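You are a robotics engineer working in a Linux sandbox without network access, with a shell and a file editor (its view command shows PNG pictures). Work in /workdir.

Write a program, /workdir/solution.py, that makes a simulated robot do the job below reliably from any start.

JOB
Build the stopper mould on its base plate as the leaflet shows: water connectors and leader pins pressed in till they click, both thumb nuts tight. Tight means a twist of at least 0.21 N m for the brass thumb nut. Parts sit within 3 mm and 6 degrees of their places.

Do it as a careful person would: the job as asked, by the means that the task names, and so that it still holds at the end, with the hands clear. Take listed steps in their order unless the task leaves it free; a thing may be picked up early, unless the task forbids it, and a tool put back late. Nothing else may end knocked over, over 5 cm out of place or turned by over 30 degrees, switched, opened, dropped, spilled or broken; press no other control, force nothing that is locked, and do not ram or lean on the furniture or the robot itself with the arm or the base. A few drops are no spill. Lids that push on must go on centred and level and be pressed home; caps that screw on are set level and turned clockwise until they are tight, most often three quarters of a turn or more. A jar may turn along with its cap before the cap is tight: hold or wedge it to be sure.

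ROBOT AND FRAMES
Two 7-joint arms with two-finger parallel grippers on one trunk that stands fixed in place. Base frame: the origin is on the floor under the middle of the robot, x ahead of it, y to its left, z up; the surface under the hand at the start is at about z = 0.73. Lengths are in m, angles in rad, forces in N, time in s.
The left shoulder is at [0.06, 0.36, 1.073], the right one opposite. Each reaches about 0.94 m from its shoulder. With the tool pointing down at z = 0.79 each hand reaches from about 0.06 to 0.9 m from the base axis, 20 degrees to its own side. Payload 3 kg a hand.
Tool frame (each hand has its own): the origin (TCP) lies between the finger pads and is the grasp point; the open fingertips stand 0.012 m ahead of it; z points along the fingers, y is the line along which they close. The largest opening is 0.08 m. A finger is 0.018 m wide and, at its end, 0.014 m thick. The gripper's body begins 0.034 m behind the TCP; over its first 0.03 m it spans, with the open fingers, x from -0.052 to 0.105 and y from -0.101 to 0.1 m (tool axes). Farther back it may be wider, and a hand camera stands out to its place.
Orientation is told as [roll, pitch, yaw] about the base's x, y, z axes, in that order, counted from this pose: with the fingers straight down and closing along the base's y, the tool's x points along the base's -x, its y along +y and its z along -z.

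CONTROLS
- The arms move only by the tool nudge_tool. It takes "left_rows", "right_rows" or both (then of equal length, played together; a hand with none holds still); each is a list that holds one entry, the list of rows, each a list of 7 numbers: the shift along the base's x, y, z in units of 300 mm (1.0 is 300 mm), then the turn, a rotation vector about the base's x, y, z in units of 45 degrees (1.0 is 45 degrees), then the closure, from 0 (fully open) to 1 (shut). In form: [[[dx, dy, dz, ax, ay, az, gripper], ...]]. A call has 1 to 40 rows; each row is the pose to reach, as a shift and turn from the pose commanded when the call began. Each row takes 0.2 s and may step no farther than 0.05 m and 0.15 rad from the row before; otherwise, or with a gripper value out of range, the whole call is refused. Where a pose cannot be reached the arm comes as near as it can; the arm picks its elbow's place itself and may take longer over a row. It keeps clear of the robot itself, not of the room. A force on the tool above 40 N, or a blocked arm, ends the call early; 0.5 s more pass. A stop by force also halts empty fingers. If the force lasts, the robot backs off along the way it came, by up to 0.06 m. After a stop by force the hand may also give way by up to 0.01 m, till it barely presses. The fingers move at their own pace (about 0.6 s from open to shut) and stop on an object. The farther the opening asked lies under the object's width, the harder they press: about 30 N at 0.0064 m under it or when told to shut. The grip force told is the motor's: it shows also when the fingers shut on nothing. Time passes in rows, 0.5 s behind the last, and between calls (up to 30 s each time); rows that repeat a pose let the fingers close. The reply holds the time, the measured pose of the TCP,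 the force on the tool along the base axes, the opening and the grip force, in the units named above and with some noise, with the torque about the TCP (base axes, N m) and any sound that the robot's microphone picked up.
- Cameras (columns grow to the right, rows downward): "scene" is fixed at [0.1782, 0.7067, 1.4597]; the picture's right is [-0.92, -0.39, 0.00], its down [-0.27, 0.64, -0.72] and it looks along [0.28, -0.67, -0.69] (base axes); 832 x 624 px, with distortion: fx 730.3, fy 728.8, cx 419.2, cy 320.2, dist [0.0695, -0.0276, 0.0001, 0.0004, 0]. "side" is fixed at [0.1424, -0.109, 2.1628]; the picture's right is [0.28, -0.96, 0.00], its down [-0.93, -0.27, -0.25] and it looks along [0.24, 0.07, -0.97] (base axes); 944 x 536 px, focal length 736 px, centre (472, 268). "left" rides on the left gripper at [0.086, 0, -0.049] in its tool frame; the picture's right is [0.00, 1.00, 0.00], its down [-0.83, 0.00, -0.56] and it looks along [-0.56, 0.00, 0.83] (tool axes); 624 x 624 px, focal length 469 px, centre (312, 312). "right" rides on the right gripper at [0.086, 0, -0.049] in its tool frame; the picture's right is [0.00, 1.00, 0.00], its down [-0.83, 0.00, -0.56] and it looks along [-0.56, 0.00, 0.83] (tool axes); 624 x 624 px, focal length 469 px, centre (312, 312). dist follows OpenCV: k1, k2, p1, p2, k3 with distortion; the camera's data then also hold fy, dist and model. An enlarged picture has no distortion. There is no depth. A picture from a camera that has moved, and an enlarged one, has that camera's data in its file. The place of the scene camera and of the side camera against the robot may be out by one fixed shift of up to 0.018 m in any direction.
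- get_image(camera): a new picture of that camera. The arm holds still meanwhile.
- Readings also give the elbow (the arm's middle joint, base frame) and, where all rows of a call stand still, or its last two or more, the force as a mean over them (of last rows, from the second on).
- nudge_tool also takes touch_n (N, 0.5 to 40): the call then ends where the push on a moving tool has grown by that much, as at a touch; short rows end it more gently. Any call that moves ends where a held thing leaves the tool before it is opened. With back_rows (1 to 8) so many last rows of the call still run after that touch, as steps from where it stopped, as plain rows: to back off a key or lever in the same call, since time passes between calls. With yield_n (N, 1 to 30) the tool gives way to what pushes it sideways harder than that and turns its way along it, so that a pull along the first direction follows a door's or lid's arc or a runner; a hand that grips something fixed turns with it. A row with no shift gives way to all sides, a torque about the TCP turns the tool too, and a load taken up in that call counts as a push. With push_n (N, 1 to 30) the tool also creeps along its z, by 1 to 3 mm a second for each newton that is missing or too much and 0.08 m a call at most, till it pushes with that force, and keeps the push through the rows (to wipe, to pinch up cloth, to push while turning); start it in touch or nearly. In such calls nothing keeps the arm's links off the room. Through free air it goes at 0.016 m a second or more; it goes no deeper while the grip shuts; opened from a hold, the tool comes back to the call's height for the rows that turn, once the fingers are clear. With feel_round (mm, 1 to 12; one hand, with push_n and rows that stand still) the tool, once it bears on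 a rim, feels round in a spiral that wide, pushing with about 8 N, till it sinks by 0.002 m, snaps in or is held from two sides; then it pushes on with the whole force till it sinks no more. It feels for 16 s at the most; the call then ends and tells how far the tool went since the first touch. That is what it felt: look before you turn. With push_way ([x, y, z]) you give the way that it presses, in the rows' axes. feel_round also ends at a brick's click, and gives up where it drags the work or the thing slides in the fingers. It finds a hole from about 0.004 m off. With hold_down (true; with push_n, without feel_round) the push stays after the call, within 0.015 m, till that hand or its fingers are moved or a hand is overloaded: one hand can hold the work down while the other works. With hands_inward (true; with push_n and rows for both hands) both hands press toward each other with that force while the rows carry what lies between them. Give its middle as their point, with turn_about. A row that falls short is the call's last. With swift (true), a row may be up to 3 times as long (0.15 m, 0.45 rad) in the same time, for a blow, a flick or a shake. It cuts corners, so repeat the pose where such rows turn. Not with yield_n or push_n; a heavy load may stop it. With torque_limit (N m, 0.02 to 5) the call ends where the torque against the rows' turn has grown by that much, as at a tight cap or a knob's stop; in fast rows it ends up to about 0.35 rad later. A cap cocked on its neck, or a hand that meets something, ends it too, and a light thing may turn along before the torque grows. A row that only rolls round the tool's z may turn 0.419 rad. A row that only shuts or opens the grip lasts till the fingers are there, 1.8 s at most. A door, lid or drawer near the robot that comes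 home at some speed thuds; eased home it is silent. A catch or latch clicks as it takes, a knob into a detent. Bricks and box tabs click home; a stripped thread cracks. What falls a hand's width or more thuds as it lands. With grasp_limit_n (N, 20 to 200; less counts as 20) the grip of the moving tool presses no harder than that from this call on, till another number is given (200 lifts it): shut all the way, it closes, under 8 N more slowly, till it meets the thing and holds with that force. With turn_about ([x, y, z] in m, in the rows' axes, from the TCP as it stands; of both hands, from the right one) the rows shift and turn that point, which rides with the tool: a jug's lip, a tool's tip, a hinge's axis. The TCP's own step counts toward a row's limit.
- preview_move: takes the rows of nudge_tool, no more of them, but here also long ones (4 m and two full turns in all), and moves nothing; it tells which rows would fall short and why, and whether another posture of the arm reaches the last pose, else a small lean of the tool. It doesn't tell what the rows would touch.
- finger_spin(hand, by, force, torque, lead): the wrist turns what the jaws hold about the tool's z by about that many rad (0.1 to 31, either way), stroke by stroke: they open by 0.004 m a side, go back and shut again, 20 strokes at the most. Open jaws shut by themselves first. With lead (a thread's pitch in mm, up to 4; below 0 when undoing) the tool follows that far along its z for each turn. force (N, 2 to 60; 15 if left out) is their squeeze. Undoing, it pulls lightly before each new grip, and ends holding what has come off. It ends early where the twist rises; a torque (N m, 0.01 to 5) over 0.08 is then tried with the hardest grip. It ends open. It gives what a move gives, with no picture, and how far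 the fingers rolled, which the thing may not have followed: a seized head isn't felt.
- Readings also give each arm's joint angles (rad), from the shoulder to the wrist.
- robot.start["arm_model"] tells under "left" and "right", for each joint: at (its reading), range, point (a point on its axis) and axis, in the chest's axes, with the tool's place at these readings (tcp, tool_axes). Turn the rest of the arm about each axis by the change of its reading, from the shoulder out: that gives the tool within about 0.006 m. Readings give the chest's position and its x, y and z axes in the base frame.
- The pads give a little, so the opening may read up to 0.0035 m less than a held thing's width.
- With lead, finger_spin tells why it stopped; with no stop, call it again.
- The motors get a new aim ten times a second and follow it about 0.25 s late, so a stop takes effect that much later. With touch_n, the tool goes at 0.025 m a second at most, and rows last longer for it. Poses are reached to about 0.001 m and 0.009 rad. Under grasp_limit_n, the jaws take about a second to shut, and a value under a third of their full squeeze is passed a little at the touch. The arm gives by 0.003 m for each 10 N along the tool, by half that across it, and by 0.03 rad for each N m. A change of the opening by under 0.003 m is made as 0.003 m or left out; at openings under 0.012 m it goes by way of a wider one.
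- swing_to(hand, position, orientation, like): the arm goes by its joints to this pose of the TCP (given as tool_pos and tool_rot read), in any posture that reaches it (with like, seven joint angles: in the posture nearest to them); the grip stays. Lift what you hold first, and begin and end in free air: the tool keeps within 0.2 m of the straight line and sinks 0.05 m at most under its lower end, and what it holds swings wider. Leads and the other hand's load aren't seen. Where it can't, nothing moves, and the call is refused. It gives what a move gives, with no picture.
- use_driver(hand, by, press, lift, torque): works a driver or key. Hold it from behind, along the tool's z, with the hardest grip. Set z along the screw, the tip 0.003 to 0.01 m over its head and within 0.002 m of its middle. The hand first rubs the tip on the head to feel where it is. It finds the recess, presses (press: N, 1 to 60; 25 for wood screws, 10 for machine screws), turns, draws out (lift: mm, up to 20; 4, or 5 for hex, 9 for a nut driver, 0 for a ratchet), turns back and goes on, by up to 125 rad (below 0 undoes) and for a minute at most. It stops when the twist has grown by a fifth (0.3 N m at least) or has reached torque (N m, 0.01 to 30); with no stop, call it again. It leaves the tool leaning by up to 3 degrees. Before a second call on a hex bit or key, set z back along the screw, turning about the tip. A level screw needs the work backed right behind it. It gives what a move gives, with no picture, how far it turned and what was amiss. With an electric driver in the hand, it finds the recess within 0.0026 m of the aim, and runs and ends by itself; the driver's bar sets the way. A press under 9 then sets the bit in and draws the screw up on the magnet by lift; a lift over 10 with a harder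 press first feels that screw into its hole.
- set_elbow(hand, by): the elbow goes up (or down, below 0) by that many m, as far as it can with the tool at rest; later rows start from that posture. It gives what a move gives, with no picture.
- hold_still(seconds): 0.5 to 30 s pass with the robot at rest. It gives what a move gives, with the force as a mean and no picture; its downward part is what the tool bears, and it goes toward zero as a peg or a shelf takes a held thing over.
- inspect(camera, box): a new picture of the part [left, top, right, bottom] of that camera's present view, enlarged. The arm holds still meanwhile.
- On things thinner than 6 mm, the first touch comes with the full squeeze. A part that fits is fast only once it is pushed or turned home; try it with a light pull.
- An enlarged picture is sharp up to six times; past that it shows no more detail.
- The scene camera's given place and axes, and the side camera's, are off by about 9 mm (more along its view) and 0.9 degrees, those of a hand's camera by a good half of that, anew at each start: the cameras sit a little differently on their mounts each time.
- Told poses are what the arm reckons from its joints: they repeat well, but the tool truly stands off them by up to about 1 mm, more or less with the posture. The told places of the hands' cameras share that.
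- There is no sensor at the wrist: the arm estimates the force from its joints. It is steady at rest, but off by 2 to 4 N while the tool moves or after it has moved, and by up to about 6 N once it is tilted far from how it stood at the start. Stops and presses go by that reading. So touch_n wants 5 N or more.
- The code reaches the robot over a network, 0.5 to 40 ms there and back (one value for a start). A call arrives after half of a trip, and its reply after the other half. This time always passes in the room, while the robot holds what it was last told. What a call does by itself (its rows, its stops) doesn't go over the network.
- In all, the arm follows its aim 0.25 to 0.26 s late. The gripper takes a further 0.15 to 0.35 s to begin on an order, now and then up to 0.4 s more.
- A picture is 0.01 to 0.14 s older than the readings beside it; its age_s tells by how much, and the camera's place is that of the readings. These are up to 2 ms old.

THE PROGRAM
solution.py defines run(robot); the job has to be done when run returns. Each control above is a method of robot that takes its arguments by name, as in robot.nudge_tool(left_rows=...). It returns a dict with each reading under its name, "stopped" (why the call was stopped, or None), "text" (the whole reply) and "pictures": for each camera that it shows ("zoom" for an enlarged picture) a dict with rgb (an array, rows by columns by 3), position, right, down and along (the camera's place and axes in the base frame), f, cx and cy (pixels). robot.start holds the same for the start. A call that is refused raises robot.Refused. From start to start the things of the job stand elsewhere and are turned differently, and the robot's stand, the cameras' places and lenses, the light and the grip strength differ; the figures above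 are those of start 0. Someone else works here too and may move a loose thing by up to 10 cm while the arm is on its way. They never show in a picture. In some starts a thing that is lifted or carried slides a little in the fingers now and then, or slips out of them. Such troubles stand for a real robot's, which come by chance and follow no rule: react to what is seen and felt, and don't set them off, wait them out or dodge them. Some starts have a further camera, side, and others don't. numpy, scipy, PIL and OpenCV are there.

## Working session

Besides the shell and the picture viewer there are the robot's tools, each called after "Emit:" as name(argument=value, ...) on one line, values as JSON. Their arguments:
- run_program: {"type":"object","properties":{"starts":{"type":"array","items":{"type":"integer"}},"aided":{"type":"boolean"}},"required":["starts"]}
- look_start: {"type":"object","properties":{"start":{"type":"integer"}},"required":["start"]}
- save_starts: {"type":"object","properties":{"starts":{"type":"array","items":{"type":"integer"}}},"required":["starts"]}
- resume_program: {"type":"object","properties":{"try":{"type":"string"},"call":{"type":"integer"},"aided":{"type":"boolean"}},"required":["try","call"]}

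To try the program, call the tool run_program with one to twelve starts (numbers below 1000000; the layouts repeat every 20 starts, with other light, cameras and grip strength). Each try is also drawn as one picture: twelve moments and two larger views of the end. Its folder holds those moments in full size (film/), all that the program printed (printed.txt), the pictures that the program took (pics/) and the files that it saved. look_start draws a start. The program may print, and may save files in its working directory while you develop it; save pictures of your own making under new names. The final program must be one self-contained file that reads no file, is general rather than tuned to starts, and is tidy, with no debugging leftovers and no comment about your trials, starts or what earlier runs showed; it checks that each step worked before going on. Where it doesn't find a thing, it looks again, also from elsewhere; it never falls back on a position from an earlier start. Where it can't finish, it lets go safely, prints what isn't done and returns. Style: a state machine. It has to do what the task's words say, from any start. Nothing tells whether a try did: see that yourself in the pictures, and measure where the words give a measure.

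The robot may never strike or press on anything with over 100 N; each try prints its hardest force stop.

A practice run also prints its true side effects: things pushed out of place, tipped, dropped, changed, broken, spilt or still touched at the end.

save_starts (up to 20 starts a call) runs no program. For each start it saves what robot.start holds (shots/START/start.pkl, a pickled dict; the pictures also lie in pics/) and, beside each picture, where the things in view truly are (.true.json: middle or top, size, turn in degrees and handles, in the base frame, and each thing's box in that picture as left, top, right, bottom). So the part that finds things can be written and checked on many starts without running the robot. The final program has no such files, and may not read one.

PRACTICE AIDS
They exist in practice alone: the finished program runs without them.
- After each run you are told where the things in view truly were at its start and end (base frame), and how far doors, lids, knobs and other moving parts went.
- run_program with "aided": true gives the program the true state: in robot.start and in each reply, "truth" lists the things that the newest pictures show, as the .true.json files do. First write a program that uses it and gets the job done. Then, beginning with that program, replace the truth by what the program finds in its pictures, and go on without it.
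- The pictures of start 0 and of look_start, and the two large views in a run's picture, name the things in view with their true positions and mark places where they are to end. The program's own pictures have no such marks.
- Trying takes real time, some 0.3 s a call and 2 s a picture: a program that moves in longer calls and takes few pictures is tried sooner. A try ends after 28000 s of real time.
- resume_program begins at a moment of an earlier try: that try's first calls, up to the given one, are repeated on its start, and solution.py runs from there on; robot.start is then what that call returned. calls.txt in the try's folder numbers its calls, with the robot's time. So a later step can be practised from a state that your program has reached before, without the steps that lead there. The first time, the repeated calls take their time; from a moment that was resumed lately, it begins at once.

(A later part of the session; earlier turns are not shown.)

Emit:
run_program(starts=[0,2,14])

```text
start 0: the program ran to its end; ended at 1706 s after 712 calls; force stops 0; side effects: none; picture: runs/018_start0/film.png
truly, at the start (base frame, m): black ejector plate middle [0.41, 0.214, 0.737], turned -101.0 degrees; red retainer plate middle [0.511, 0.266, 0.735], turned -90.0 degrees; silver core plate middle [0.603, 0.326, 0.739], turned 97.0 degrees; blue clamp plate middle [0.7, 0.269, 0.735], turned -94.0 degrees; ejector pin middle [0.69, -0.167, 0.779], turned -90.0 degrees; copper core middle [0.482, -0.194, 0.747], turned -138.0 degrees; ejector pin middle [0.69, -0.212, 0.779], turned -90.0 degrees; copper core middle [0.769, -0.179, 0.747], turned -7.0 degrees; ejector pin middle [0.69, -0.257, 0.779], turned -90.0 degrees; copper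 core middle [0.542, -0.253, 0.747], turned 136.0 degrees; yellow return spring middle [0.417, -0.396, 0.742], turned 70.0 degrees; green riser block middle [0.468, 0.401, 0.755], turned 135.0 degrees; yellow return spring middle [0.392, -0.17, 0.742], turned 40.0 degrees; green riser block middle [0.434, 0.104, 0.755], turned 79.0 degrees; black leader pin middle [0.678, 0.073, 0.738], turned 95.0 degrees; brass thumb nut middle [0.642, -0.406, 0.744], turned -106.0 degrees
truly, at the end (base frame, m): black ejector plate middle [0.56, 0.01, 0.753], turned -90.0 degrees; red retainer plate middle [0.56, 0.01, 0.765], turned -90.0 degrees; silver core plate middle [0.56, 0.01, 0.805], turned 90.0 degrees; blue clamp plate middle [0.56, 0.01, 0.819], turned -90.0 degrees; ejector pin middle [0.56, 0.01, 0.798], turned -71.0 degrees; copper core middle [0.56, 0.036, 0.825], turned -111.0 degrees; ejector pin middle [0.56, 0.036, 0.798], turned -49.0 degrees; copper core middle [0.56, -0.016, 0.825], turned 22.0 degrees; ejector pin middle [0.56, -0.016, 0.798], turned -50.0 degrees; copper core middle [0.56, 0.01, 0.825], turned 158.0 degrees; yellow return spring middle [0.56, -0.04, 0.783], turned 100.0 degrees; green riser block middle [0.561, -0.076, 0.771], turned 89.0 degrees; yellow return spring middle [0.56, 0.06, 0.783], turned 75.0 degrees; green riser block middle [0.56, 0.096, 0.771], turned 91.0 degrees; black leader pin middle [0.56, 0.06, 0.821], turned 131.0 degrees; brass thumb nut middle [0.56, -0.076, 0.838], turned -175.0 degrees
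#115 take: the right hand was held up (stopped in row 13 (right hand): the force on the tool changed by as much as was asked; the commanded pose now lies o
#226 hand_over: the right arm could not swing (it found no way there; nothing moved)
#228 hand_over: the right arm could not swing (it found no way there; nothing moved)
#712 The mould is built.

start 2: the program ran to its end; ended at 1424 s after 815 calls; force stops 0; side effects: none; picture: runs/018_start2/film.png
truly, at the start (base frame, m): black ejector plate middle [0.405, 0.227, 0.737], turned -91.0 degrees; red retainer plate middle [0.399, 0.031, 0.735], turned -105.0 degrees; silver core plate middle [0.591, 0.253, 0.739], turned -94.0 degrees; blue clamp plate middle [0.772, 0.328, 0.735], turned 155.0 degrees; ejector pin middle [0.69, -0.167, 0.779], turned -90.0 degrees; copper core middle [0.696, -0.048, 0.747], turned -28.0 degrees; ejector pin middle [0.69, -0.212, 0.779], turned -90.0 degrees; copper core middle [0.765, -0.354, 0.747], turned -56.0 degrees; ejector pin middle [0.69, -0.257, 0.779], turned -90.0 degrees; copper core middle [0.423, -0.414, 0.747], turned 133.0 degrees; yellow return spring middle [0.517, -0.185, 0.742], turned 25.0 degrees; green riser block middle [0.511, 0.433, 0.755], turned 168.0 degrees; yellow return spring middle [0.468, -0.072, 0.742], turned -123.0 degrees; green riser block middle [0.509, 0.268, 0.755], turned 86.0 degrees; black leader pin middle [0.548, -0.359, 0.738], turned -11.0 degrees; brass thumb nut middle [0.641, -0.354, 0.744], turned 50.0 degrees
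truly, at the end (base frame, m): black ejector plate middle [0.56, 0.01, 0.753], turned -90.0 degrees; red retainer plate middle [0.399, 0.031, 0.735], turned -105.0 degrees; silver core plate middle [0.591, 0.253, 0.739], turned -94.0 degrees; blue clamp plate middle [0.772, 0.328, 0.735], turned 155.0 degrees; ejector pin middle [0.56, 0.01, 0.798], turned -71.0 degrees; copper core middle [0.446, 0.189, 0.747], turned 32.0 degrees; ejector pin middle [0.56, 0.036, 0.798], turned -71.0 degrees; copper core middle [0.765, -0.354, 0.747], turned -56.0 degrees; ejector pin middle [0.46, -0.351, 0.774], turned -89.0 degrees; copper core middle [0.423, -0.414, 0.747], turned 133.0 degrees; yellow return spring middle [0.517, -0.185, 0.742], turned 25.0 degrees; green riser block middle [0.511, 0.433, 0.755], turned 168.0 degrees; yellow return spring middle [0.468, -0.072, 0.742], turned -123.0 degrees; green riser block middle [0.509, 0.268, 0.755], turned 86.0 degrees; black leader pin middle [0.548, -0.359, 0.738], turned -11.0 degrees; brass thumb nut middle [0.641, -0.354, 0.744], turned 50.0 degrees
#175 take: the red connector is not where it was
#271 insert: the ejector pin is not to be made out between the fingers
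#276 insert: the ejector pin is not to be made out between the fingers
#303 insert: the ejector pin is not to be made out between the fingers
#308 insert: the ejector pin is not to be made out between the fingers
#360 take: the ejector pin is not where it was
#447 choose: no ejector pin is to be seen
#547 choose: no ejector pin is to be seen
#602 take: the right hand does not hold the ejector pin as it should
#667 choose: there is no way to take the ejector pin
#725 take: the left hand was held up (stopped in row 8 (left hand): the arm was blocked (forearm on something outside); the commanded pose is now the measu
#767 choose: there is no way to take the ejector pin
#809 choose: there is no way to take the ejector pin
#814 choose: there is no way to take the ejector pin
#815 Not done: ejector pin, red retainer plate, return spring, return spring, riser block, riser block, silver core plate, leader pin, leader pin, copper c

start 14: the program ran to its end; ended at 1080 s after 660 calls; force stops 0; side effects: none; picture: runs/018_start14/film.png
truly, at the start (base frame, m): black ejector plate middle [0.474, 0.219, 0.737], turned -56.0 degrees; red retainer plate middle [0.466, 0.414, 0.735], turned -135.0 degrees; silver core plate middle [0.641, 0.388, 0.739], turned -102.0 degrees; blue clamp plate middle [0.675, -0.01, 0.735], turned 82.0 degrees; ejector pin middle [0.69, -0.167, 0.779], turned -90.0 degrees; copper core middle [0.46, -0.28, 0.747], turned 108.0 degrees; ejector pin middle [0.69, -0.212, 0.779], turned -90.0 degrees; copper core middle [0.72, -0.353, 0.747], turned 117.0 degrees; ejector pin middle [0.69, -0.257, 0.779], turned -90.0 degrees; copper core middle [0.555, -0.338, 0.747], turned -57.0 degrees; yellow return spring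 middle [0.544, -0.189, 0.742], turned 69.0 degrees; green riser block middle [0.58, 0.201, 0.755], turned 171.0 degrees; yellow return spring middle [0.41, 0.115, 0.742], turned -70.0 degrees; green riser block middle [0.689, 0.21, 0.755], turned -109.0 degrees; black leader pin middle [0.457, -0.415, 0.738], turned -148.0 degrees; brass thumb nut middle [0.437, 0.017, 0.744], turned -64.0 degrees
truly, at the end (base frame, m): black ejector plate middle [0.56, 0.01, 0.753], turned -90.0 degrees; red retainer plate middle [0.56, 0.01, 0.765], turned 90.0 degrees; silver core plate middle [0.56, 0.01, 0.805], turned -90.0 degrees; blue clamp plate middle [0.675, -0.01, 0.735], turned 82.0 degrees; ejector pin middle [0.56, 0.01, 0.798], turned -76.0 degrees; copper core middle [0.56, -0.017, 0.825], turned 142.0 degrees; ejector pin middle [0.56, 0.036, 0.798], turned -49.0 degrees; copper core middle [0.56, 0.009, 0.825], turned 158.0 degrees; ejector pin middle [0.56, -0.016, 0.798], turned -50.0 degrees; copper core middle [0.56, 0.035, 0.825], turned -7.0 degrees; yellow return spring middle [0.56, 0.06, 0.783], turned 99.0 degrees; green riser block middle [0.56, -0.076, 0.771], turned -89.0 degrees; yellow return spring middle [0.56, -0.04, 0.782], turned -80.0 degrees; green riser block middle [0.56, 0.096, 0.771], turned -90.0 degrees; black leader pin middle [0.56, -0.04, 0.821], turned -49.0 degrees; brass thumb nut middle [0.437, 0.017, 0.744], turned -64.0 degrees
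#232 take: the right hand was held up (stopped in row 4 (right hand): the held thing left the tool; the commanded pose is now the measured one)
#442 take: the leader pin is not where it was
#565 take: the right hand was held up (stopped in row 4 (right hand): the held thing left the tool; the commanded pose is now the measured one)
#595 choose: there is no way to take the blue clamp plate
#603 choose: there is no way to take the blue clamp plate
#611 choose: there is no way to take the blue clamp plate
#619 choose: there is no way to take the blue clamp plate
#627 choose: there is no way to take the blue clamp plate
#635 choose: there is no way to take the blue clamp plate
#643 choose: there is no way to take the blue clamp plate
#651 choose: there is no way to take the blue clamp plate
#659 choose: there is no way to take the blue clamp plate
#660 Not done: blue clamp plate, thumb nut, thumb nut
```

```bash
cd /workdir && sed -n '/take 0/,/#245/p' runs/018_start0/log.txt | cut -c1-220 | head -90; grep -h "exam:" runs/018_start0/log.txt | head -12 | cut -c1-170
```

```text
== #110 take 0 blue connector right>right aside=True
    #113 take: score 0.86 edges 0.86 moved [0.3  0.39 0.  ] turn 0.2
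    #115 t=182 nudge_tool right {'touch_n': 8} z=0.7457 F=[-0.7, 0.8, 1.9] w=0.049 g=0.0 TOUCH 
take: the right hand was held up (stopped in row 13 (right hand): the force on the tool changed by as much as was asked; the commanded pose now lies on the row's line, as far along as the tool got)
  - #115 recover
  - #118 search
  - #126 examine
    #130 exam: riser block lead 0.92 score 0.92 at [385.09  89.89 754.68] rise 1.00 moved [0.12 0.25 0.  ]
    #134 exam: blue connector lead 0.75 score 0.90 at [426.89  46.81 738.48] rise 0.00 moved [ 0.03 -0.    0.  ]
base [559.97  10.28 745.68] 90.167146539775 clutter 9133
rb:0.95 bcp:0.90 bep:0.89 rrp:0.87 lr:0.85 scp:0.84 pr:0.81 ep:0.75 ep:0.71 ep:0.71 rs:0.95 tn:0.95 tn:0.95 rs:0.95 cc:0.90 cc:0.90 cc:0.90 lp:0.83 lp:0.78 rc:0.85 rb:0.92 bc:0.90
== #134 take 0 blue connector left>left aside=True
    #137 take: score 0.88 edges 0.88 moved [ 0.67 -0.01  0.  ] turn 0.1
    #139 t=223 nudge_tool left {'touch_n': 8} z=0.7453 F=[0.3, -0.1, 0.6] w=0.026 g=0.0  
    #140 t=225 nudge_tool left {} z=0.7452 F=[0.2, -0.2, 0.5] w=0.0168 g=30.3  
  - #141 set_aside
    #145 t=236 nudge_tool left {'touch_n': 6} z=0.745 F=[0.9, -1.0, -1.3] w=0.0168 g=30.1  
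    #146 t=238 nudge_tool left {} z=0.745 F=[0.9, -0.8, -1.2] w=0.0258 g=0.2  
  - #147 search
  - #155 examine
base [559.97  10.28 745.68] 90.167146539775 clutter 9133
rb:0.95 bcp:0.90 bep:0.89 rrp:0.87 lr:0.85 scp:0.84 pr:0.81 ep:0.75 ep:0.71 ep:0.71 rs:0.95 tn:0.95 tn:0.95 rs:0.95 cc:0.90 cc:0.90 cc:0.90 lp:0.83 lp:0.78 rc:0.85 rb:0.92 bc:0.00
== #155 take 0 blue connector left>right aside=False
    #159 take: score 0.95 edges 0.95 moved [-1.18  1.43  0.  ] turn 0.2
    #161 t=261 nudge_tool left {'touch_n': 8} z=0.7431 F=[0.0, -0.1, -0.6] w=0.0258 g=0.0  
    #162 t=262 nudge_tool left {} z=0.7431 F=[0.1, -0.1, -0.5] w=0.0167 g=29.9  
  - #163 hand_over
    #169 held: score 0.74 shift [ 1.6  -0.24 -0.93] turn [ 0.01 -0.    0.03]
    #171 t=276 nudge_tool right {'touch_n': 8} z=1.0187 F=[-2.2, -2.6, 0.4] w=0.021 g=0.1  
    #172 t=277 nudge_tool right {} z=1.0187 F=[-2.2, -2.6, 0.4] w=0.0078 g=29.7  
    #173 t=279 nudge_tool left {} z=1.01 F=[-1.9, 0.6, -0.9] w=0.0297 g=0.0  
  - #174 carry_over
    #177 t=292 nudge_tool right {'touch_n': 8} z=0.8011 F=[-0.2, -0.2, -1.2] w=0.0078 g=29.9  
  - #177 insert
    #178 held: score 0.76 shift [0.85 0.   0.41] turn [ 0.19  0.33 -0.  ]
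    #180 t=296 nudge_tool right {'touch_n': 10} z=0.7842 F=[-1.1, -0.7, 4.0] w=0.0078 g=30.0  
    short 8.5
  - #180 press
    press [-0.3  0.1 -2.1] F=[0.6 0.  2.8]
    press [-0.3  0.  -3. ] F=[-0.9  0.4  7.4]
    press [-0.1 -0.1 -3.6] F=[-1.5 -0.2 10. ]
    press [-0.1 -0.2 -4.8] F=[-2.7 -0.7 14.5]
    #185 t=303 nudge_tool right {} z=0.7755 F=[-3.7, -0.9, 10.8] w=0.0078 g=30.3  {'heard': 'snap'}
    press [ 0.   0.1 -8.7] F=[-3.7 -0.9 10.8]
    press [-0.2  0.1 -8.7] F=[-3.4 -1.2 15.4]
  - #187 let_go
    #188 t=307 nudge_tool right {} z=0.7754 F=[-1.6, 0.0, -0.8] w=0.0168 g=0.2  
  - #189 check
    #190 check: score 0.85 shift [ 0.02 -0.05  0.04] tilt 0.2 base [0.46 0.24 0.06]
== #190 take 1 red connector left>left aside=True
    #195 take: score 0.92 edges 0.92 moved [-0.78  0.95  0.  ] turn 0.3
    #197 t=324 nudge_tool left {'touch_n': 8} z=0.7449 F=[0.2, 0.0, 0.9] w=0.0487 g=0.0  
    #198 t=326 nudge_tool left {} z=0.7451 F=[0.3, -0.1, 1.0] w=0.04 g=30.0  
  - #199 set_aside
    #203 t=336 nudge_tool left {'touch_n': 6} z=0.7453 F=[-0.6, 0.2, -0.6] w=0.04 g=29.9  
    #204 t=337 nudge_tool left {} z=0.7453 F=[-0.6, 0.2, -0.3] w=0.049 g=0.0  
  - #205 search
  - #213 examine
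    #217 exam: red connector lead 0.64 score 0.87 at [ 492.89 -316.71  738.48] rise 0.00 moved [ 0.5  -0.01  0.  ]
base [559.97  10.28 745.68] 90.167146539775 clutter 9133
rb:0.95 bcp:0.90 bep:0.89 rrp:0.87 lr:0.85 scp:0.84 pr:0.81 ep:0.75 ep:0.71 ep:0.71 rs:0.95 tn:0.95 tn:0.95 rs:0.95 cc:0.90 cc:0.90 cc:0.90 lp:0.83 lp:0.78 rb:0.92 rc:0.87
== #217 take 1 red connector right>left aside=False
    #220 take: score 0.91 edges 0.91 moved [-0.62 -0.59  0.  ] turn 0.1
    #222 t=365 nudge_tool right {'touch_n': 8} z=0.7429 F=[0.1, 0.8, 1.8] w=0.0258 g=0.1  
    #223 t=366 nudge_tool right {} z=0.7429 F=[0.4, 0.7, 1.9] w=0.0167 g=30.5  
  - #224 hand_over
hand_over: the right arm could not swing (it found no way there; nothing moved)
  - #226 recover
  - #227 hand_over
hand_over: the right arm could not swing (it found no way there; nothing moved)
  - #228 recover
  - #229 set_aside
    #232 t=383 nudge_tool right {'touch_n': 6} z=0.7431 F=[0.0, 0.1, 2.1] w=0.0167 g=30.5  
    #233 t=385 nudge_tool right {} z=0.743 F=[-0.2, 0.1, 2.4] w=0.0256 g=0.0  
  - #234 search
  - #241 examine
    #245 exam: red connector lead 0.59 score 0.88 at [ 491.94 -316.12  738.48] rise 0.00 moved [-0.09 -0.03  0.  ]
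    #66 exam: return spring lead 0.90 score 0.95 at [ 418.07 -396.49  741.93] rise 1.00 moved [0.25 0.34 0.  ]
    #70 exam: thumb nut lead 0.90 score 0.95 at [ 643.15 -406.08  743.68] rise 1.00 moved [-0.08  0.3   0.  ]
    #74 exam: thumb nut lead 0.86 score 0.95 at [694.24 -61.61 743.68] rise 1.00 moved [0.49 0.51 0.  ]
    #78 exam: return spring lead 0.85 score 0.95 at [ 392.79 -169.69  741.93] rise 1.00 moved [0.13 0.47 0.  ]
    #82 exam: copper core lead 0.82 score 0.90 at [ 482.72 -194.1   746.68] rise 1.00 moved [-0.05  0.13  0.  ]
    #86 exam: copper core lead 0.75 score 0.90 at [ 542.8  -252.7   746.68] rise 1.00 moved [-0.01  0.14  0.  ]
    #91 exam: blue connector lead 0.70 score 0.89 at [426.9   46.99 738.48] rise 0.00 moved [-0.26  0.78  0.  ]
    #96 exam: copper core lead 0.69 score 0.90 at [ 769.6  -178.87  746.68] rise 1.00 moved [-0.08  0.23  0.  ]
    #101 exam: leader pin lead 0.68 score 0.83 at [677.51  72.74 737.68] rise 0.00 moved [-0.47  0.41  0.  ]
    #106 exam: leader pin lead 0.66 score 0.78 at [ 640.14 -309.91  737.68] rise 0.00 moved [-0.39  0.75  0.  ]
    #110 exam: red connector lead 0.66 score 0.85 at [ 643.88 -157.85  738.48] rise 0.00 moved [0.04 0.4  0.  ]
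    #130 exam: riser block lead 0.92 score 0.92 at [385.09  89.89 754.68] rise 1.00 moved [0.12 0.25 0.  ]
```

```bash
cd /workdir && awk -F'#' '{split($2,a," "); n=a[1]+0; if (n>0) cur=n; if (cur>=150 && cur<=380) print}' runs/018_start2/log.txt | cut -c1-200
```

```text
    #151 t=240 nudge_tool left {'touch_n': 8} z=1.0185 F=[-0.9, -1.3, -2.6] w=0.0207 g=0.0  
    #152 t=241 nudge_tool left {} z=1.0185 F=[-0.1, 0.6, -2.0] w=0.0078 g=43.0  
    #153 t=242 nudge_tool right {} z=1.009 F=[0.9, -0.5, -1.7] w=0.0294 g=0.1  
  - #154 carry_over
    #157 t=255 nudge_tool left {'touch_n': 8} z=0.7994 F=[-0.2, -1.0, -1.0] w=0.0078 g=43.4  
  - #157 insert
    #158 held: score 0.74 shift [-0.66 -0.38  0.95] turn [-0.23 -0.38  0.  ]
    #160 t=259 nudge_tool left {'touch_n': 10} z=0.7831 F=[-2.4, 1.0, 4.0] w=0.0078 g=43.3  
    short 8.6
  - #160 press
    press [ 0.  -0.5 -2.4] F=[-2.   2.5  3.9]
    press [ 0.  -0.1 -3. ] F=[-1.9  0.3  7.3]
    press [-0.3 -0.1 -3.8] F=[-1.9  1.1 11.3]
    #164 t=265 nudge_tool left {} z=0.7754 F=[-0.8, -1.5, 8.7] w=0.0078 g=42.7  {'heard': 'snap'}
    press [-0.1  0.1 -7.7] F=[-0.8 -1.5  8.7]
    press [-0.3 -0.1 -8.6] F=[ 0.2  0.7 11.8]
    press [-0.3 -0.1 -8.6] F=[-3.4  1.4 17.2]
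  - #167 let_go
    #168 t=270 nudge_tool left {} z=0.7745 F=[-0.1, 0.0, 0.1] w=0.0168 g=0.1  
  - #169 check
    #170 check: score 0.90 shift [ 0.04  0.04 -0.  ] tilt 0.2 base [ 0.53 -0.21 -0.38]
== #170 take 1 red connector right>right aside=True
    #175 take: score 0.02 edges 0.08 moved [1.54 2.19 0.  ] turn 0.2
take: the red connector is not where it was
  - #175 recover
  - #177 search
  - #184 examine
    #188 exam: red connector lead 0.51 score 0.84 at [680.96 -26.17 737.79] rise 0.00 moved [-0.04  0.2   0.  ]
base [559.43  10.59 744.99] 89.82728362695633 clutter 7771
rb:0.90 bep:0.87 bcp:0.87 rrp:0.86 scp:0.83 rb:0.83 lr:0.80 pr:0.75 ep:0.63 ep:0.64 ep:0.61 tn:0.95 cc:0.88 tn:0.94 rs:0.95 rs:0.94 cc:0.88 cc:0.90 lp:0.76 lp:0.67 rc:0.84
== #188 take 1 red connector left>right aside=False
    #192 take: score 0.90 edges 0.90 moved [0.75 0.52 0.  ] turn 0.1
    #194 t=315 nudge_tool left {'touch_n': 8} z=0.7447 F=[0.8, 0.0, -0.5] w=0.0258 g=0.0  
    #195 t=316 nudge_tool left {} z=0.7445 F=[0.5, 0.0, -0.6] w=0.0163 g=42.9  
  - #196 hand_over
    #202 held: score 0.68 shift [0.19 0.5  0.11] turn [ 0.09 -0.58 -0.4 ]
    #204 t=330 nudge_tool right {'touch_n': 8} z=1.0233 F=[0.6, 0.1, 0.3] w=0.0213 g=0.0  
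    #205 t=331 nudge_tool right {} z=1.0234 F=[0.3, 0.2, 0.5] w=0.0077 g=43.0  
    #206 t=333 nudge_tool left {} z=1.0086 F=[0.0, -1.6, -1.8] w=0.0292 g=0.0  
  - #207 carry_over
    #210 t=345 nudge_tool right {'touch_n': 8} z=0.8005 F=[0.0, 1.0, 0.7] w=0.0077 g=42.9  
  - #210 insert
    #211 held: score 0.64 shift [-1.02  0.5   0.44] turn [-0.14 -0.37 -0.  ]
    #213 t=349 nudge_tool right {'touch_n': 10} z=0.7839 F=[-3.3, -3.0, 5.3] w=0.0077 g=42.8  
    short 8.5
  - #213 press
    press [-0.2  0.1 -2.2] F=[-3.6 -3.6  6.3]
    press [-0.3 -0.3 -3.2] F=[-2.6 -3.4  9.7]
    press [-0.3 -0.2 -4.5] F=[-3.6 -4.4 13.3]
    press [ 0.  -0.1 -5. ] F=[-4.7 -5.  16.1]
    #218 t=357 nudge_tool right {} z=0.7751 F=[-4.0, -4.4, 14.7] w=0.0077 g=43.3  {'heard': 'snap'}
    press [-0.2  0.  -8.8] F=[-4.  -4.4 14.7]
    press [-0.1  0.  -8.8] F=[-6.  -3.9 19.3]
  - #220 let_go
    #221 t=360 nudge_tool right {} z=0.7751 F=[-1.1, -1.6, 1.2] w=0.0167 g=0.1  
  - #222 check
    #223 check: score 0.82 shift [ 0.01 -0.02  0.22] tilt 0.2 base [-0.12  0.17  0.33]
== #223 take 2 black ejector plate left>left aside=False
    #228 take: score 0.92 edges 0.92 moved [-0.35 -0.47  0.  ] turn 0.5
    #230 t=375 nudge_tool left {'touch_n': 8} z=0.7464 F=[-0.4, -0.3, -0.1] w=0.0643 g=0.0  
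    #231 t=377 nudge_tool left {} z=0.7467 F=[-1.1, -0.9, -0.8] w=0.0558 g=42.9  
  - #232 carry_over
    #235 t=388 nudge_tool left {'touch_n': 8} z=0.8271 F=[-0.4, 0.6, -3.5] w=0.0558 g=42.8  
  - #235 insert
    #236 held: score 0.59 shift [ 0.77 -0.97  1.42] turn [ 0.02  0.23 -0.03]
    #238 t=394 nudge_tool left {'touch_n': 10} z=0.7769 F=[-2.2, 2.2, -3.8] w=0.0558 g=42.7  
    short -1.0
  - #238 let_go
    #239 t=395 nudge_tool left {} z=0.777 F=[-0.4, -0.7, -2.0] w=0.0648 g=0.1  
  - #240 check
    #241 check: score 0.91 shift [-0.01  0.1   0.28] tilt 0.5 base [ 0.45 -0.1  -0.32]
== #241 take 3 ejector pin right>right aside=False
    #246 take: score 0.77 edges 0.77 moved [-0.28  1.21  0.  ] turn 0.0
    #248 t=412 nudge_tool right {'touch_n': 8} z=0.816 F=[-0.1, -1.4, 0.7] w=0.0156 g=0.0  
    #249 t=413 nudge_tool right {} z=0.8161 F=[0.1, -1.5, 0.7] w=0.0071 g=43.0  
  - #250 carry_over
    #253 t=425 nudge_tool right {'touch_n': 8} z=0.8548 F=[-1.0, 0.6, 1.5] w=0.0071 g=42.8  
  - #253 insert
    #254 held: score 0.53 shift [-0.1 -0.2 -0.6] turn [-0.06  0.27  0.  ]
    #256 t=428 nudge_tool right {'touch_n': 10} z=0.8347 F=[0.6, -1.6, 2.6] w=0.0071 g=43.3  
    short -0.1
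  - #256 let_go
    #257 t=430 nudge_tool right {} z=0.8338 F=[0.4, -1.2, 0.9] w=0.0162 g=0.1  
  - #258 check
    #259 check: score 0.75 shift [-0.22 -0.03 -0.18] tilt 0.3 base [-0.51  0.47  0.02]
== #259 take 4 ejector pin right>right aside=False
    #263 take: score 0.73 edges 0.73 moved [0.25 1.4  0.  ] turn 0.0
    #265 t=442 nudge_tool right {'touch_n': 8} z=0.816 F=[0.0, 0.3, 1.3] w=0.0162 g=0.2  
    #266 t=443 nudge_tool right {} z=0.8161 F=[0.0, 0.3, 1.3] w=0.007 g=43.3  
  - #267 carry_over
    #270 t=455 nudge_tool right {'touch_n': 8} z=0.8551 F=[0.0, 0.5, -0.1] w=0.0071 g=42.4  
  - #270 insert
    #271 held: score 0.35 shift [ 0.47  0.15 -0.29] turn [-0.11  0.58  0.  ]
insert: the ejector pin is not to be made out between the fingers
  - #271 recover
  - #272 carry_over
    #275 t=466 nudge_tool right {'touch_n': 8} z=0.8553 F=[-0.1, -0.6, 1.8] w=0.0071 g=43.1  
  - #275 insert
    #276 held: score 0.37 shift [-0.15 -0.25 -0.27] turn [ 0.22  0.22 -0.  ]
insert: the ejector pin is not to be made out between the fingers
  - #276 recover
  - #277 set_aside
    #281 t=478 nudge_tool right {'touch_n': 6} z=0.8111 F=[-1.0, -0.4, 2.2] w=0.0071 g=43.0  
    #282 t=479 nudge_tool right {} z=0.8111 F=[-0.9, -0.4, 1.8] w=0.0162 g=0.0  
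  - #283 search
  - #291 examine
base [559.43  10.59 744.99] 89.82728362695633 clutter 7771
rb:0.90 bcp:0.87 rrp:0.86 scp:0.83 rb:0.83 lr:0.80 pr:0.75 ep:0.63 tn:0.95 cc:0.88 tn:0.94 rs:0.95 rs:0.94 cc:0.88 cc:0.90 lp:0.76 lp:0.67 ep:0.00
== #291 take 4 ejector pin right>right aside=False
    #295 take: score 0.73 edges 0.73 moved [0.56 1.27 0.  ] turn 0.0
    #297 t=507 nudge_tool right {'touch_n': 8} z=0.8156 F=[0.2, 0.8, 1.0] w=0.0162 g=0.1  
    #298 t=508 nudge_tool right {} z=0.8157 F=[0.1, 0.8, 1.2] w=0.0071 g=43.0  
  - #299 carry_over
    #302 t=521 nudge_tool right {'touch_n': 8} z=0.8552 F=[-1.1, -0.7, 0.9] w=0.0071 g=42.8  
  - #302 insert
    #303 held: score 0.36 shift [ 0.03  0.69 -0.04] turn [-0.05  0.32 -0.  ]
insert: the ejector pin is not to be made out between the fingers
  - #303 recover
  - #304 carry_over
    #307 t=532 nudge_tool right {'touch_n': 8} z=0.8549 F=[-0.9, -0.6, 0.6] w=0.0071 g=42.9  
  - #307 insert
    #308 held: score 0.39 shift [-0.35  0.29 -0.26] turn [ 0.3   0.24 -0.  ]
insert: the ejector pin is not to be made out between the fingers
  - #308 recover
  - #309 set_aside
    #313 t=544 nudge_tool right {'touch_n': 6} z=0.811 F=[-1.6, -0.5, 1.7] w=0.0071 g=42.8  
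    #314 t=546 nudge_tool right {} z=0.8111 F=[-1.6, -0.6, 2.0] w=0.0162 g=0.0  
  - #315 search
  - #322 examine
    #326 exam: leader pin lead 0.40 score 0.67 at [409.51 -93.88 736.99] rise 0.00 moved [-0.   -0.18  0.  ]
    #330 exam: leader pin lead 0.25 score 0.08 at [ 401.89 -107.5   749.49] rise 1.00 moved [2.27 7.58 0.  ]
    #334 exam: leader pin lead 0.24 score 0.02 at [ 330.38 -131.17  736.99] rise 0.00 moved [-11.88  11.93 -12.5 ]
    #338 exam: leader pin lead 0.22 score 0.14 at [484.28 -93.57 736.99] rise 0.00 moved [9.76 1.66 0.  ]
base [559.43  10.59 744.99] 89.82728362695633 clutter 7771
rb:0.90 bcp:0.87 rrp:0.86 scp:0.83 rb:0.83 lr:0.80 pr:0.75 tn:0.95 cc:0.88 tn:0.94 rs:0.95 rs:0.94 cc:0.88 cc:0.90 lp:0.76 ep:0.00 ep:0.00 lp:0.67
== #338 take 4 ejector pin left>left aside=False
    #342 take: score 0.88 edges 0.88 moved [ 0.62 -0.25  0.  ] turn 0.0
    #344 t=596 nudge_tool left {'touch_n': 8} z=0.8107 F=[0.2, 0.1, -0.3] w=0.0156 g=0.1  
    #345 t=597 nudge_tool left {} z=0.8108 F=[0.4, 0.2, -0.3] w=0.007 g=43.0  
  - #346 carry_over
    #349 t=610 nudge_tool left {'touch_n': 8} z=0.8549 F=[-0.2, -0.7, -0.7] w=0.0071 g=42.8  
  - #349 insert
    #350 held: score 0.65 shift [-0.06 -0.17  0.18] turn [-0.01  0.08 -0.  ]
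    #352 t=614 nudge_tool left {'touch_n': 10} z=0.8345 F=[-0.3, -0.3, -0.3] w=0.0071 g=42.8  
    short 0.1
  - #352 let_go
    #353 t=615 nudge_tool left {} z=0.8335 F=[0.8, -0.7, 0.1] w=0.0162 g=0.1  
  - #354 check
    #355 check: score 0.84 shift [0.04 0.   0.06] tilt 0.4 base [ 0.36  0.01 -0.55]
== #355 take 5 ejector pin right>right aside=False
    #360 take: score 0.54 edges 0.54 moved [-0.56 -0.01  0.  ] turn 0.0
take: the ejector pin is not where it was
  - #360 recover
  - #362 search
  - #368 examine
    #372 exam: ejector pin lead 0.46 score 0.36 at [ 586.96 -191.82  750.58] rise -0.04 moved [ 2.06 -1.12  0.  ]
    #376 exam: ejector pin lead 0.46 score 0.37 at [ 583.5  -498.69  734.58] rise -0.04 moved [-1.96  0.31  0.  ]
    #380 exam: ejector pin lead 0.41 score 0.47 at [ 518.66 -107.43  745.35] rise -0.00 moved [ 2.04  2.96 -5.24]
```

```bash
cd /workdir && cd runs/018_start2 && python3 ../../mont.py m1 3 500 dev_0254_held.jpg dev_0271_held.jpg dev_0350_held.jpg dev_0360_take.jpg dev_0372_exam.jpg dev_0380_exam.jpg; cd ../..; cat mont.py; ls -la v/m1.png
```

```text
import sys,cv2,numpy as np
out=sys.argv[1]; cols=int(sys.argv[2]); w=int(sys.argv[3]); fs=sys.argv[4:]
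ims=[]
for f in fs:
    im=cv2.imread(f); h=int(im.shape[0]*w/im.shape[1]); im=cv2.resize(im,(w,h),interpolation=cv2.INTER_AREA if w<im.shape[1] else cv2.INTER_CUBIC)
    cv2.putText(im,'/'.join(f.split('/')[-3:])[-30:],(4,14),0,0.45,(0,255,255),1); ims.append(im)
H=max(i.shape[0] for i in ims)
ims=[np.pad(i,((0,H-i.shape[0]),(0,0),(0,0))) for i in ims]
while len(ims)%cols: ims.append(np.zeros_like(ims[0]))
cv2.imwrite(out,np.vstack([np.hstack(ims[i:i+cols]) for i in range(0,len(ims),cols)]))
-rw-r--r-- 1 agent agent 854563 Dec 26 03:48 v/m1.pngTraceback (most recent call last):
  File "/workdir/runs/018_start2/../../mont.py", line 10, in <module>
    cv2.imwrite(out,np.vstack([np.hstack(ims[i:i+cols]) for i in range(0,len(ims),cols)]))
    ~~~~~~~~~~~^^^^^^^^^^^^^^^^^^^^^^^^^^^^^^^^^^^^^^^^^^^^^^^^^^^^^^^^^^^^^^^^^^^^^^^^^^^
cv2.error: OpenCV(4.12.0) /io/opencv/modules/imgcodecs/src/loadsave.cpp:1051: error: (-2:Unspecified error) could not find a writer for the specified extension in function 'imwrite_'
```

```bash
cd /workdir && awk -F'#' '{split($2,a," "); n=a[1]+0; if (n>0) cur=n; if (cur>=380 && cur<=730) print}' runs/018_start2/log.txt | cut -c1-170 | grep -v "^base"; awk -F'#' '{split($2,a," "); n=a[1]+0; if (n>0) cur=n; if (cur>=555 && cur<=604) print}' runs/018_start14/log.txt | cut -c1-200
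```

```text
    #380 exam: ejector pin lead 0.41 score 0.47 at [ 518.66 -107.43  745.35] rise -0.00 moved [ 2.04  2.96 -5.24]
    #384 exam: ejector pin lead 0.41 score 0.36 at [ 525.1  -608.79  734.58] rise -0.04 moved [2.3  0.32 0.  ]
    #388 exam: leader pin lead 0.40 score 0.67 at [409.38 -93.74 736.99] rise 0.00 moved [-0.12  0.14  0.  ]
    #392 exam: leader pin lead 0.26 score 0.14 at [ 331.34 -129.31  752.95] rise 0.47 moved [-10.68  12.94   3.46]
    #396 exam: leader pin lead 0.25 score 0.09 at [ 403.12 -106.67  749.49] rise 1.00 moved [3.75 8.06 0.  ]
rb:0.90 bcp:0.87 rrp:0.86 scp:0.83 rb:0.83 lr:0.80 pr:0.75 tn:0.95 cc:0.88 tn:0.94 rs:0.95 rs:0.94 cc:0.88 cc:0.90 lp:0.76 lp:0.67
  - #396 survey
  - #429 examine
    #434 exam: ejector pin lead 0.52 score 0.43 at [ 570.24 -492.05  734.58] rise -0.04 moved [-0.4  0.1  0. ]
    #439 exam: ejector pin lead 0.48 score 0.44 at [389.97 646.58 734.58] rise -0.04 moved [-0.34 -1.82  0.  ]
    #443 exam: ejector pin lead 0.46 score 0.37 at [552.21 189.37 752.58] rise -0.04 moved [0.72 0.87 0.  ]
    #447 exam: ejector pin lead 0.45 score 0.40 at [509.69 575.23 734.58] rise -0.04 moved [ 5.37 -2.4   0.  ]
rb:0.90 bcp:0.87 rrp:0.86 scp:0.83 rb:0.83 lr:0.80 pr:0.75 tn:0.95 cc:0.88 tn:0.94 rs:0.95 rs:0.94 cc:0.88 cc:0.90 lp:0.76 lp:0.67
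choose: no ejector pin is to be seen
  - #447 recover
  - #449 search
  - #456 examine
    #460 exam: ejector pin lead 0.47 score 0.36 at [ 592.37 -490.83  734.58] rise -0.04 moved [2.99 7.94 0.  ]
    #464 exam: ejector pin lead 0.42 score 0.36 at [ 560.13 -498.73  734.58] rise -0.04 moved [-0.78 -0.01  0.  ]
    #468 exam: ejector pin lead 0.42 score 0.36 at [ 525.16 -608.87  734.58] rise -0.04 moved [ 2.04 -0.06  0.  ]
    #472 exam: ejector pin lead 0.41 score 0.36 at [ 586.7  -192.21  750.58] rise -0.04 moved [ 1.76 -0.72  0.  ]
    #476 exam: ejector pin lead 0.40 score 0.44 at [ 556.13 -107.35  743.39] rise -0.17 moved [-2.63  3.23 -7.19]
    #480 exam: leader pin lead 0.40 score 0.69 at [409.53 -93.65 736.99] rise 0.00 moved [0.15 0.09 0.  ]
    #484 exam: leader pin lead 0.26 score 0.03 at [ 330.21 -129.85  736.99] rise 0.00 moved [-11.86  12.46 -12.5 ]
    #488 exam: leader pin lead 0.25 score 0.05 at [ 478.24 -105.49  752.99] rise 0.00 moved [0.99 2.61 0.  ]
    #492 exam: leader pin lead 0.22 score 0.07 at [ 400.78 -107.88  749.49] rise 1.00 moved [1.46 6.96 0.  ]
rb:0.90 bcp:0.87 rrp:0.86 scp:0.83 rb:0.83 lr:0.80 pr:0.75 tn:0.95 cc:0.88 tn:0.94 rs:0.95 rs:0.94 cc:0.88 cc:0.90 lp:0.76 lp:0.69
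  - #492 survey
  - #525 examine
    #529 exam: ejector pin lead 0.57 score 0.49 at [425.07 577.17 734.58] rise -0.04 moved [-5.43 -0.75  0.  ]
    #534 exam: ejector pin lead 0.54 score 0.45 at [ 552.25 -492.25  734.58] rise -0.04 moved [-16.76  -5.87   0.  ]
    #538 exam: ejector pin lead 0.50 score 0.41 at [ 543.15 -491.54  734.58] rise -0.04 moved [-1.41 -5.08  0.  ]
    #542 exam: ejector pin lead 0.50 score 0.39 at [ 513.01 -493.38  734.58] rise -0.04 moved [ 9.35 -6.75  0.  ]
    #547 exam: ejector pin lead 0.41 score 0.44 at [509.   575.4  734.58] rise -0.04 moved [4.25 6.83 0.  ]
rb:0.90 bcp:0.87 rrp:0.86 scp:0.83 rb:0.83 lr:0.80 pr:0.75 tn:0.95 cc:0.88 tn:0.94 rs:0.95 rs:0.94 cc:0.88 cc:0.90 lp:0.76 lp:0.69
choose: no ejector pin is to be seen
  - #547 recover
  - #549 search
  - #556 examine
    #560 exam: ejector pin lead 0.50 score 0.48 at [ 675.22 -231.03  750.58] rise -0.04 moved [3.12 5.06 0.  ]
    #564 exam: ejector pin lead 0.47 score 0.32 at [ 586.42 -220.08  750.58] rise -0.04 moved [1.51 0.51 0.  ]
    #568 exam: ejector pin lead 0.47 score 0.38 at [ 583.09 -491.    734.58] rise -0.04 moved [-3.98  7.64  0.  ]
    #572 exam: ejector pin lead 0.46 score 0.36 at [ 586.71 -192.1   750.58] rise -0.04 moved [1.71 0.62 0.  ]
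    #576 exam: ejector pin lead 0.41 score 0.37 at [ 525.16 -609.1   734.58] rise -0.04 moved [ 2.29 -0.17  0.  ]
    #580 exam: ejector pin lead 0.41 score 0.28 at [ 577.12 -609.04  734.58] rise -0.04 moved [-15.23   3.97   0.  ]
    #584 exam: leader pin lead 0.40 score 0.69 at [409.37 -93.68 736.99] rise 0.00 moved [-0.16 -0.03  0.  ]
    #588 exam: leader pin lead 0.28 score 0.10 at [477.59 -94.71 736.99] rise 0.00 moved [3.16 1.51 0.  ]
    #592 exam: leader pin lead 0.26 score 0.14 at [ 331.95 -129.88  751.72] rise 0.56 moved [-10.68  12.62   2.22]
    #596 exam: leader pin lead 0.23 score 0.09 at [ 402.39 -107.88  749.49] rise -1.00 moved [2.89 6.65 0.  ]
rb:0.90 bcp:0.87 rrp:0.86 scp:0.83 rb:0.83 lr:0.80 pr:0.75 tn:0.95 cc:0.88 tn:0.94 rs:0.95 rs:0.94 cc:0.88 cc:0.90 lp:0.76 lp:0.69 ep:0.48
== #596 take 5 ejector pin right>left aside=False
    #599 take: score 0.57 edges 0.57 moved [ 1.48 -0.25  0.  ] turn 0.5
    #601 t=997 nudge_tool right {'touch_n': 8} z=0.7585 F=[-0.9, -2.6, 1.6] w=0.0162 g=0.0  
    #602 t=998 nudge_tool right {} z=0.7583 F=[-0.5, -2.3, 1.4] w=0.0 g=32.9  
take: the right hand does not hold the ejector pin as it should
  - #602 recover
    #603 t=999 nudge_tool right {} z=0.7583 F=[-0.4, -2.4, 0.3] w=0.008 g=0.0  
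  - #604 search
  - #611 examine
    #615 exam: ejector pin lead 0.67 score 0.41 at [ 877.8  -214.23  742.31] rise 0.10 moved [-2.47 12.54  7.73]
    #619 exam: ejector pin lead 0.52 score 0.63 at [771.07   9.31 734.58] rise -0.04 moved [-3.01  5.58  0.  ]
    #621 exam: ejector pin lead 0.48 score 0.12 at [935.18 -82.63 734.58] rise -0.04 moved [8.7  0.05 0.  ]
    #625 exam: ejector pin lead 0.44 score 0.45 at [484.   -69.2  750.58] rise -0.04 moved [-2.59  5.28  0.  ]
    #629 exam: ejector pin lead 0.44 score 0.18 at [ 902.95 -266.82  734.58] rise -0.04 moved [2.2  5.52 0.  ]
    #633 exam: ejector pin lead 0.38 score 0.46 at [860.8  -65.6  744.15] rise 0.18 moved [-1.43 -3.52  9.57]
    #637 exam: ejector pin lead 0.34 score 0.24 at [ 494.49 -105.37  794.08] rise -0.98 moved [2.37 3.91 5.08]
rb:0.90 bcp:0.87 rrp:0.86 scp:0.83 rb:0.83 lr:0.80 pr:0.75 tn:0.95 cc:0.88 tn:0.94 rs:0.95 rs:0.94 cc:0.88 cc:0.90 lp:0.76 lp:0.69 ep:0.63
== #637 take 5 ejector pin right>right aside=True
    #640 take: score 0.81 edges 0.81 moved [0.58 0.47 0.  ] turn 0.0
    #642 t=1072 nudge_tool right {'touch_n': 8} z=0.7591 F=[0.0, -0.3, 2.5] w=0.024 g=0.0  
    #643 t=1073 nudge_tool right {} z=0.7592 F=[0.1, -0.2, 2.6] w=0.0148 g=43.0  
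  - #644 set_aside
    #648 t=1084 nudge_tool right {'touch_n': 6} z=0.7592 F=[-0.8, -1.1, 0.9] w=0.0148 g=43.0  
    #649 t=1085 nudge_tool right {} z=0.7592 F=[-0.8, -1.1, 1.4] w=0.0238 g=0.1  
  - #650 search
  - #658 examine
rb:0.90 bcp:0.87 rrp:0.86 scp:0.83 rb:0.83 lr:0.80 pr:0.75 tn:0.95 cc:0.88 tn:0.94 rs:0.95 rs:0.94 cc:0.90 lp:0.76 lp:0.69 ep:0.63 cc:0.00
== #658 take 5 ejector pin right>right aside=True
    #662 take: score 0.71 edges 0.71 moved [ 4.29 -0.16  0.  ] turn 179.7
== #662 take 5 ejector pin left>left aside=True
    #667 take: score 0.76 edges 0.77 moved [1.75 0.12 0.  ] turn 179.2
choose: there is no way to take the ejector pin
  - #667 recover
  - #669 search
  - #673 examine
    #677 exam: ejector pin lead 0.40 score 0.50 at [771.83  13.61 734.58] rise -0.04 moved [-5.29  4.33  0.  ]
    #681 exam: ejector pin lead 0.39 score 0.20 at [ 825.64 -186.16  734.58] rise -0.04 moved [-3.48  5.94  0.  ]
    #686 exam: ejector pin lead 0.38 score 0.42 at [812.33  85.53 734.58] rise -0.04 moved [-4.18  4.76  0.  ]
    #691 exam: ejector pin lead 0.37 score 0.33 at [ 821.16 -119.85  734.58] rise -0.04 moved [-5.24  5.    0.  ]
    #695 exam: ejector pin lead 0.36 score 0.33 at [ 786.18 -124.52  772.99] rise -1.00 moved [-13.94 -18.2   38.41]
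    #699 exam: ejector pin lead 0.35 score 0.29 at [ 839.49 -156.04  734.58] rise -0.04 moved [-8.57 -1.41  0.  ]
    #703 exam: ejector pin lead 0.28 score 0.43 at [809.95 -35.82 766.07] rise -0.99 moved [-0.12 -1.39 -6.93]
    #705 exam: ejector pin lead 0.25 score 0.22 at [ 947.89 -149.23  734.58] rise -0.04 moved [ 11.61 -16.22   0.  ]
rb:0.90 bcp:0.87 rrp:0.86 scp:0.83 rb:0.83 lr:0.80 pr:0.75 tn:0.95 cc:0.88 tn:0.94 rs:0.95 rs:0.94 cc:0.90 lp:0.76 lp:0.69 cc:0.00 ep:0.50
== #705 take 5 ejector pin left>left aside=True
    #709 take: score 0.74 edges 0.74 moved [ 5.14 -0.07  0.  ] turn 178.5
== #709 take 5 ejector pin right>right aside=True
    #714 take: score 0.73 edges 0.73 moved [-2.2  -0.17  0.  ] turn 179.2
== #714 take 5 ejector pin left>left aside=True
    #719 take: score 0.77 edges 0.77 moved [1.59 5.1  0.  ] turn 179.1
== #719 take 5 ejector pin left>left aside=True
    #723 take: score 0.77 edges 0.77 moved [0.09 0.04 0.  ] turn 0.0
    #725 t=1238 nudge_tool left {'touch_n': 8} z=0.7934 F=[-1.5, 3.2, -0.8] w=0.05 g=0.0 the arm was blocked (forearm on something outside); the commanded pose is now the
take: the left hand was held up (stopped in row 8 (left hand): the arm was blocked (forearm on something outside); the commanded pose is now the measured one)
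  - #725 recover
    #726 t=1240 nudge_tool left {} z=0.7931 F=[-1.1, 3.8, -1.1] w=0.058 g=0.0  {'the left forearm leant on something, up to 7 N': '', 'hardest press of base, trunk or arm
    #727 t=1242 nudge_tool left {} z=0.8399 F=[0.3, 2.9, -0.5] w=0.058 g=0.0  {'the left forearm leant on something, up to 6 N': '', 'hardest press of base, trunk or arm 
  - #727 search
    #728 t=1243 nudge_tool left {} z=0.9286 F=[-1.3, 2.7, -0.8] w=0.058 g=0.2  {'hardest press of base, trunk or arm so far': '45 N'}
    #729 t=1246 swing_to left {} z=1.0062 F=[0.0, -0.8, -0.6] w=0.058 g=0.1  {'hardest press of base, trunk or arm so far': '45 N'}
  - #730 examine
    #555 t=946 nudge_tool right {} z=0.8377 F=[-1.0, 1.3, 2.3] w=0.0246 g=0.0  
  - #556 check
    #557 check: score 0.92 shift [ 0.16 -0.02 -0.03] tilt 0.9 base [ 0.1  -0.44 -0.37]
== #557 take 16 copper core right>right aside=False
    #561 take: score 0.82 edges 0.82 moved [0.06 0.17 0.  ] turn 0.0
    #563 t=958 nudge_tool right {'touch_n': 8} z=0.7589 F=[-0.3, 0.2, 1.6] w=0.0246 g=0.1  
    #564 t=959 nudge_tool right {} z=0.7589 F=[-0.4, 0.6, 0.9] w=0.0159 g=26.5  
    #565 t=960 nudge_tool right {} z=0.7889 F=[0.2, 0.3, -0.5] w=0.0 g=21.6 the held thing left the tool; the commanded pose is now the measured one 
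take: the right hand was held up (stopped in row 4 (right hand): the held thing left the tool; the commanded pose is now the measured one)
  - #565 recover
    #567 t=962 nudge_tool right {} z=0.789 F=[0.6, 0.4, -0.2] w=0.008 g=0.0  
  - #568 search
  - #575 examine
    #579 exam: copper core lead 0.66 score 0.83 at [ 459.74 -279.58  746.31] rise 1.00 moved [0.1  0.07 0.  ]
base [559.68   9.95 745.31] 89.91616795979695 clutter 8648
bcp:0.91 lr:0.80 pr:0.75 tn:0.95 tn:0.93 cc:0.83
== #579 take 16 copper core right>right aside=False
    #582 take: score 0.84 edges 0.84 moved [-0.16 -0.01  0.  ] turn 0.0
    #584 t=987 nudge_tool right {'touch_n': 8} z=0.7594 F=[0.1, 2.1, 1.6] w=0.0239 g=0.1  
    #585 t=988 nudge_tool right {} z=0.7592 F=[0.3, 1.8, 1.6] w=0.0159 g=27.3  
  - #586 carry_over
    #589 t=996 nudge_tool right {'touch_n': 8} z=0.8858 F=[-0.2, 1.0, 0.1] w=0.0159 g=26.6  
  - #589 insert
    #590 held: score 0.64 shift [-1.28 -0.03  0.35] turn [-0.04 -0.6   0.  ]
    #592 t=1002 nudge_tool right {'touch_n': 10} z=0.8374 F=[0.7, 1.1, 1.1] w=0.0159 g=26.8  
    short -0.6
  - #592 let_go
    #593 t=1003 nudge_tool right {} z=0.8375 F=[0.4, 0.7, 1.4] w=0.0248 g=0.1  
  - #594 check
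    #595 check: score 0.88 shift [ 0.31 -0.06 -0.17] tilt 0.9 base [ 0.17 -0.59 -0.55]
choose: there is no way to take the blue clamp plate
  - #595 recover
  - #597 search
  - #603 examine
base [559.68   9.95 745.31] 89.91616795979695 clutter 8648
bcp:0.91 lr:0.80 pr:0.75 tn:0.95 tn:0.93
choose: there is no way to take the blue clamp plate
  - #603 recover
```

```bash
cd /workdir && R=runs/018_start2; python3 mont.py v/m1.png 3 500 $R/dev_0254_held.jpg $R/dev_0271_held.jpg $R/dev_0350_held.jpg $R/dev_0360_take.jpg $R/dev_0619_exam.jpg $R/dev_0723_take.jpg; tail -5 $R/calls.txt
```

```text
811 1411.8 s nudge_tool
812 1415.5 s swing_to
813 1419.3 s swing_to
814 1419.3 s get_image
815 1424.4 s swing_to
```

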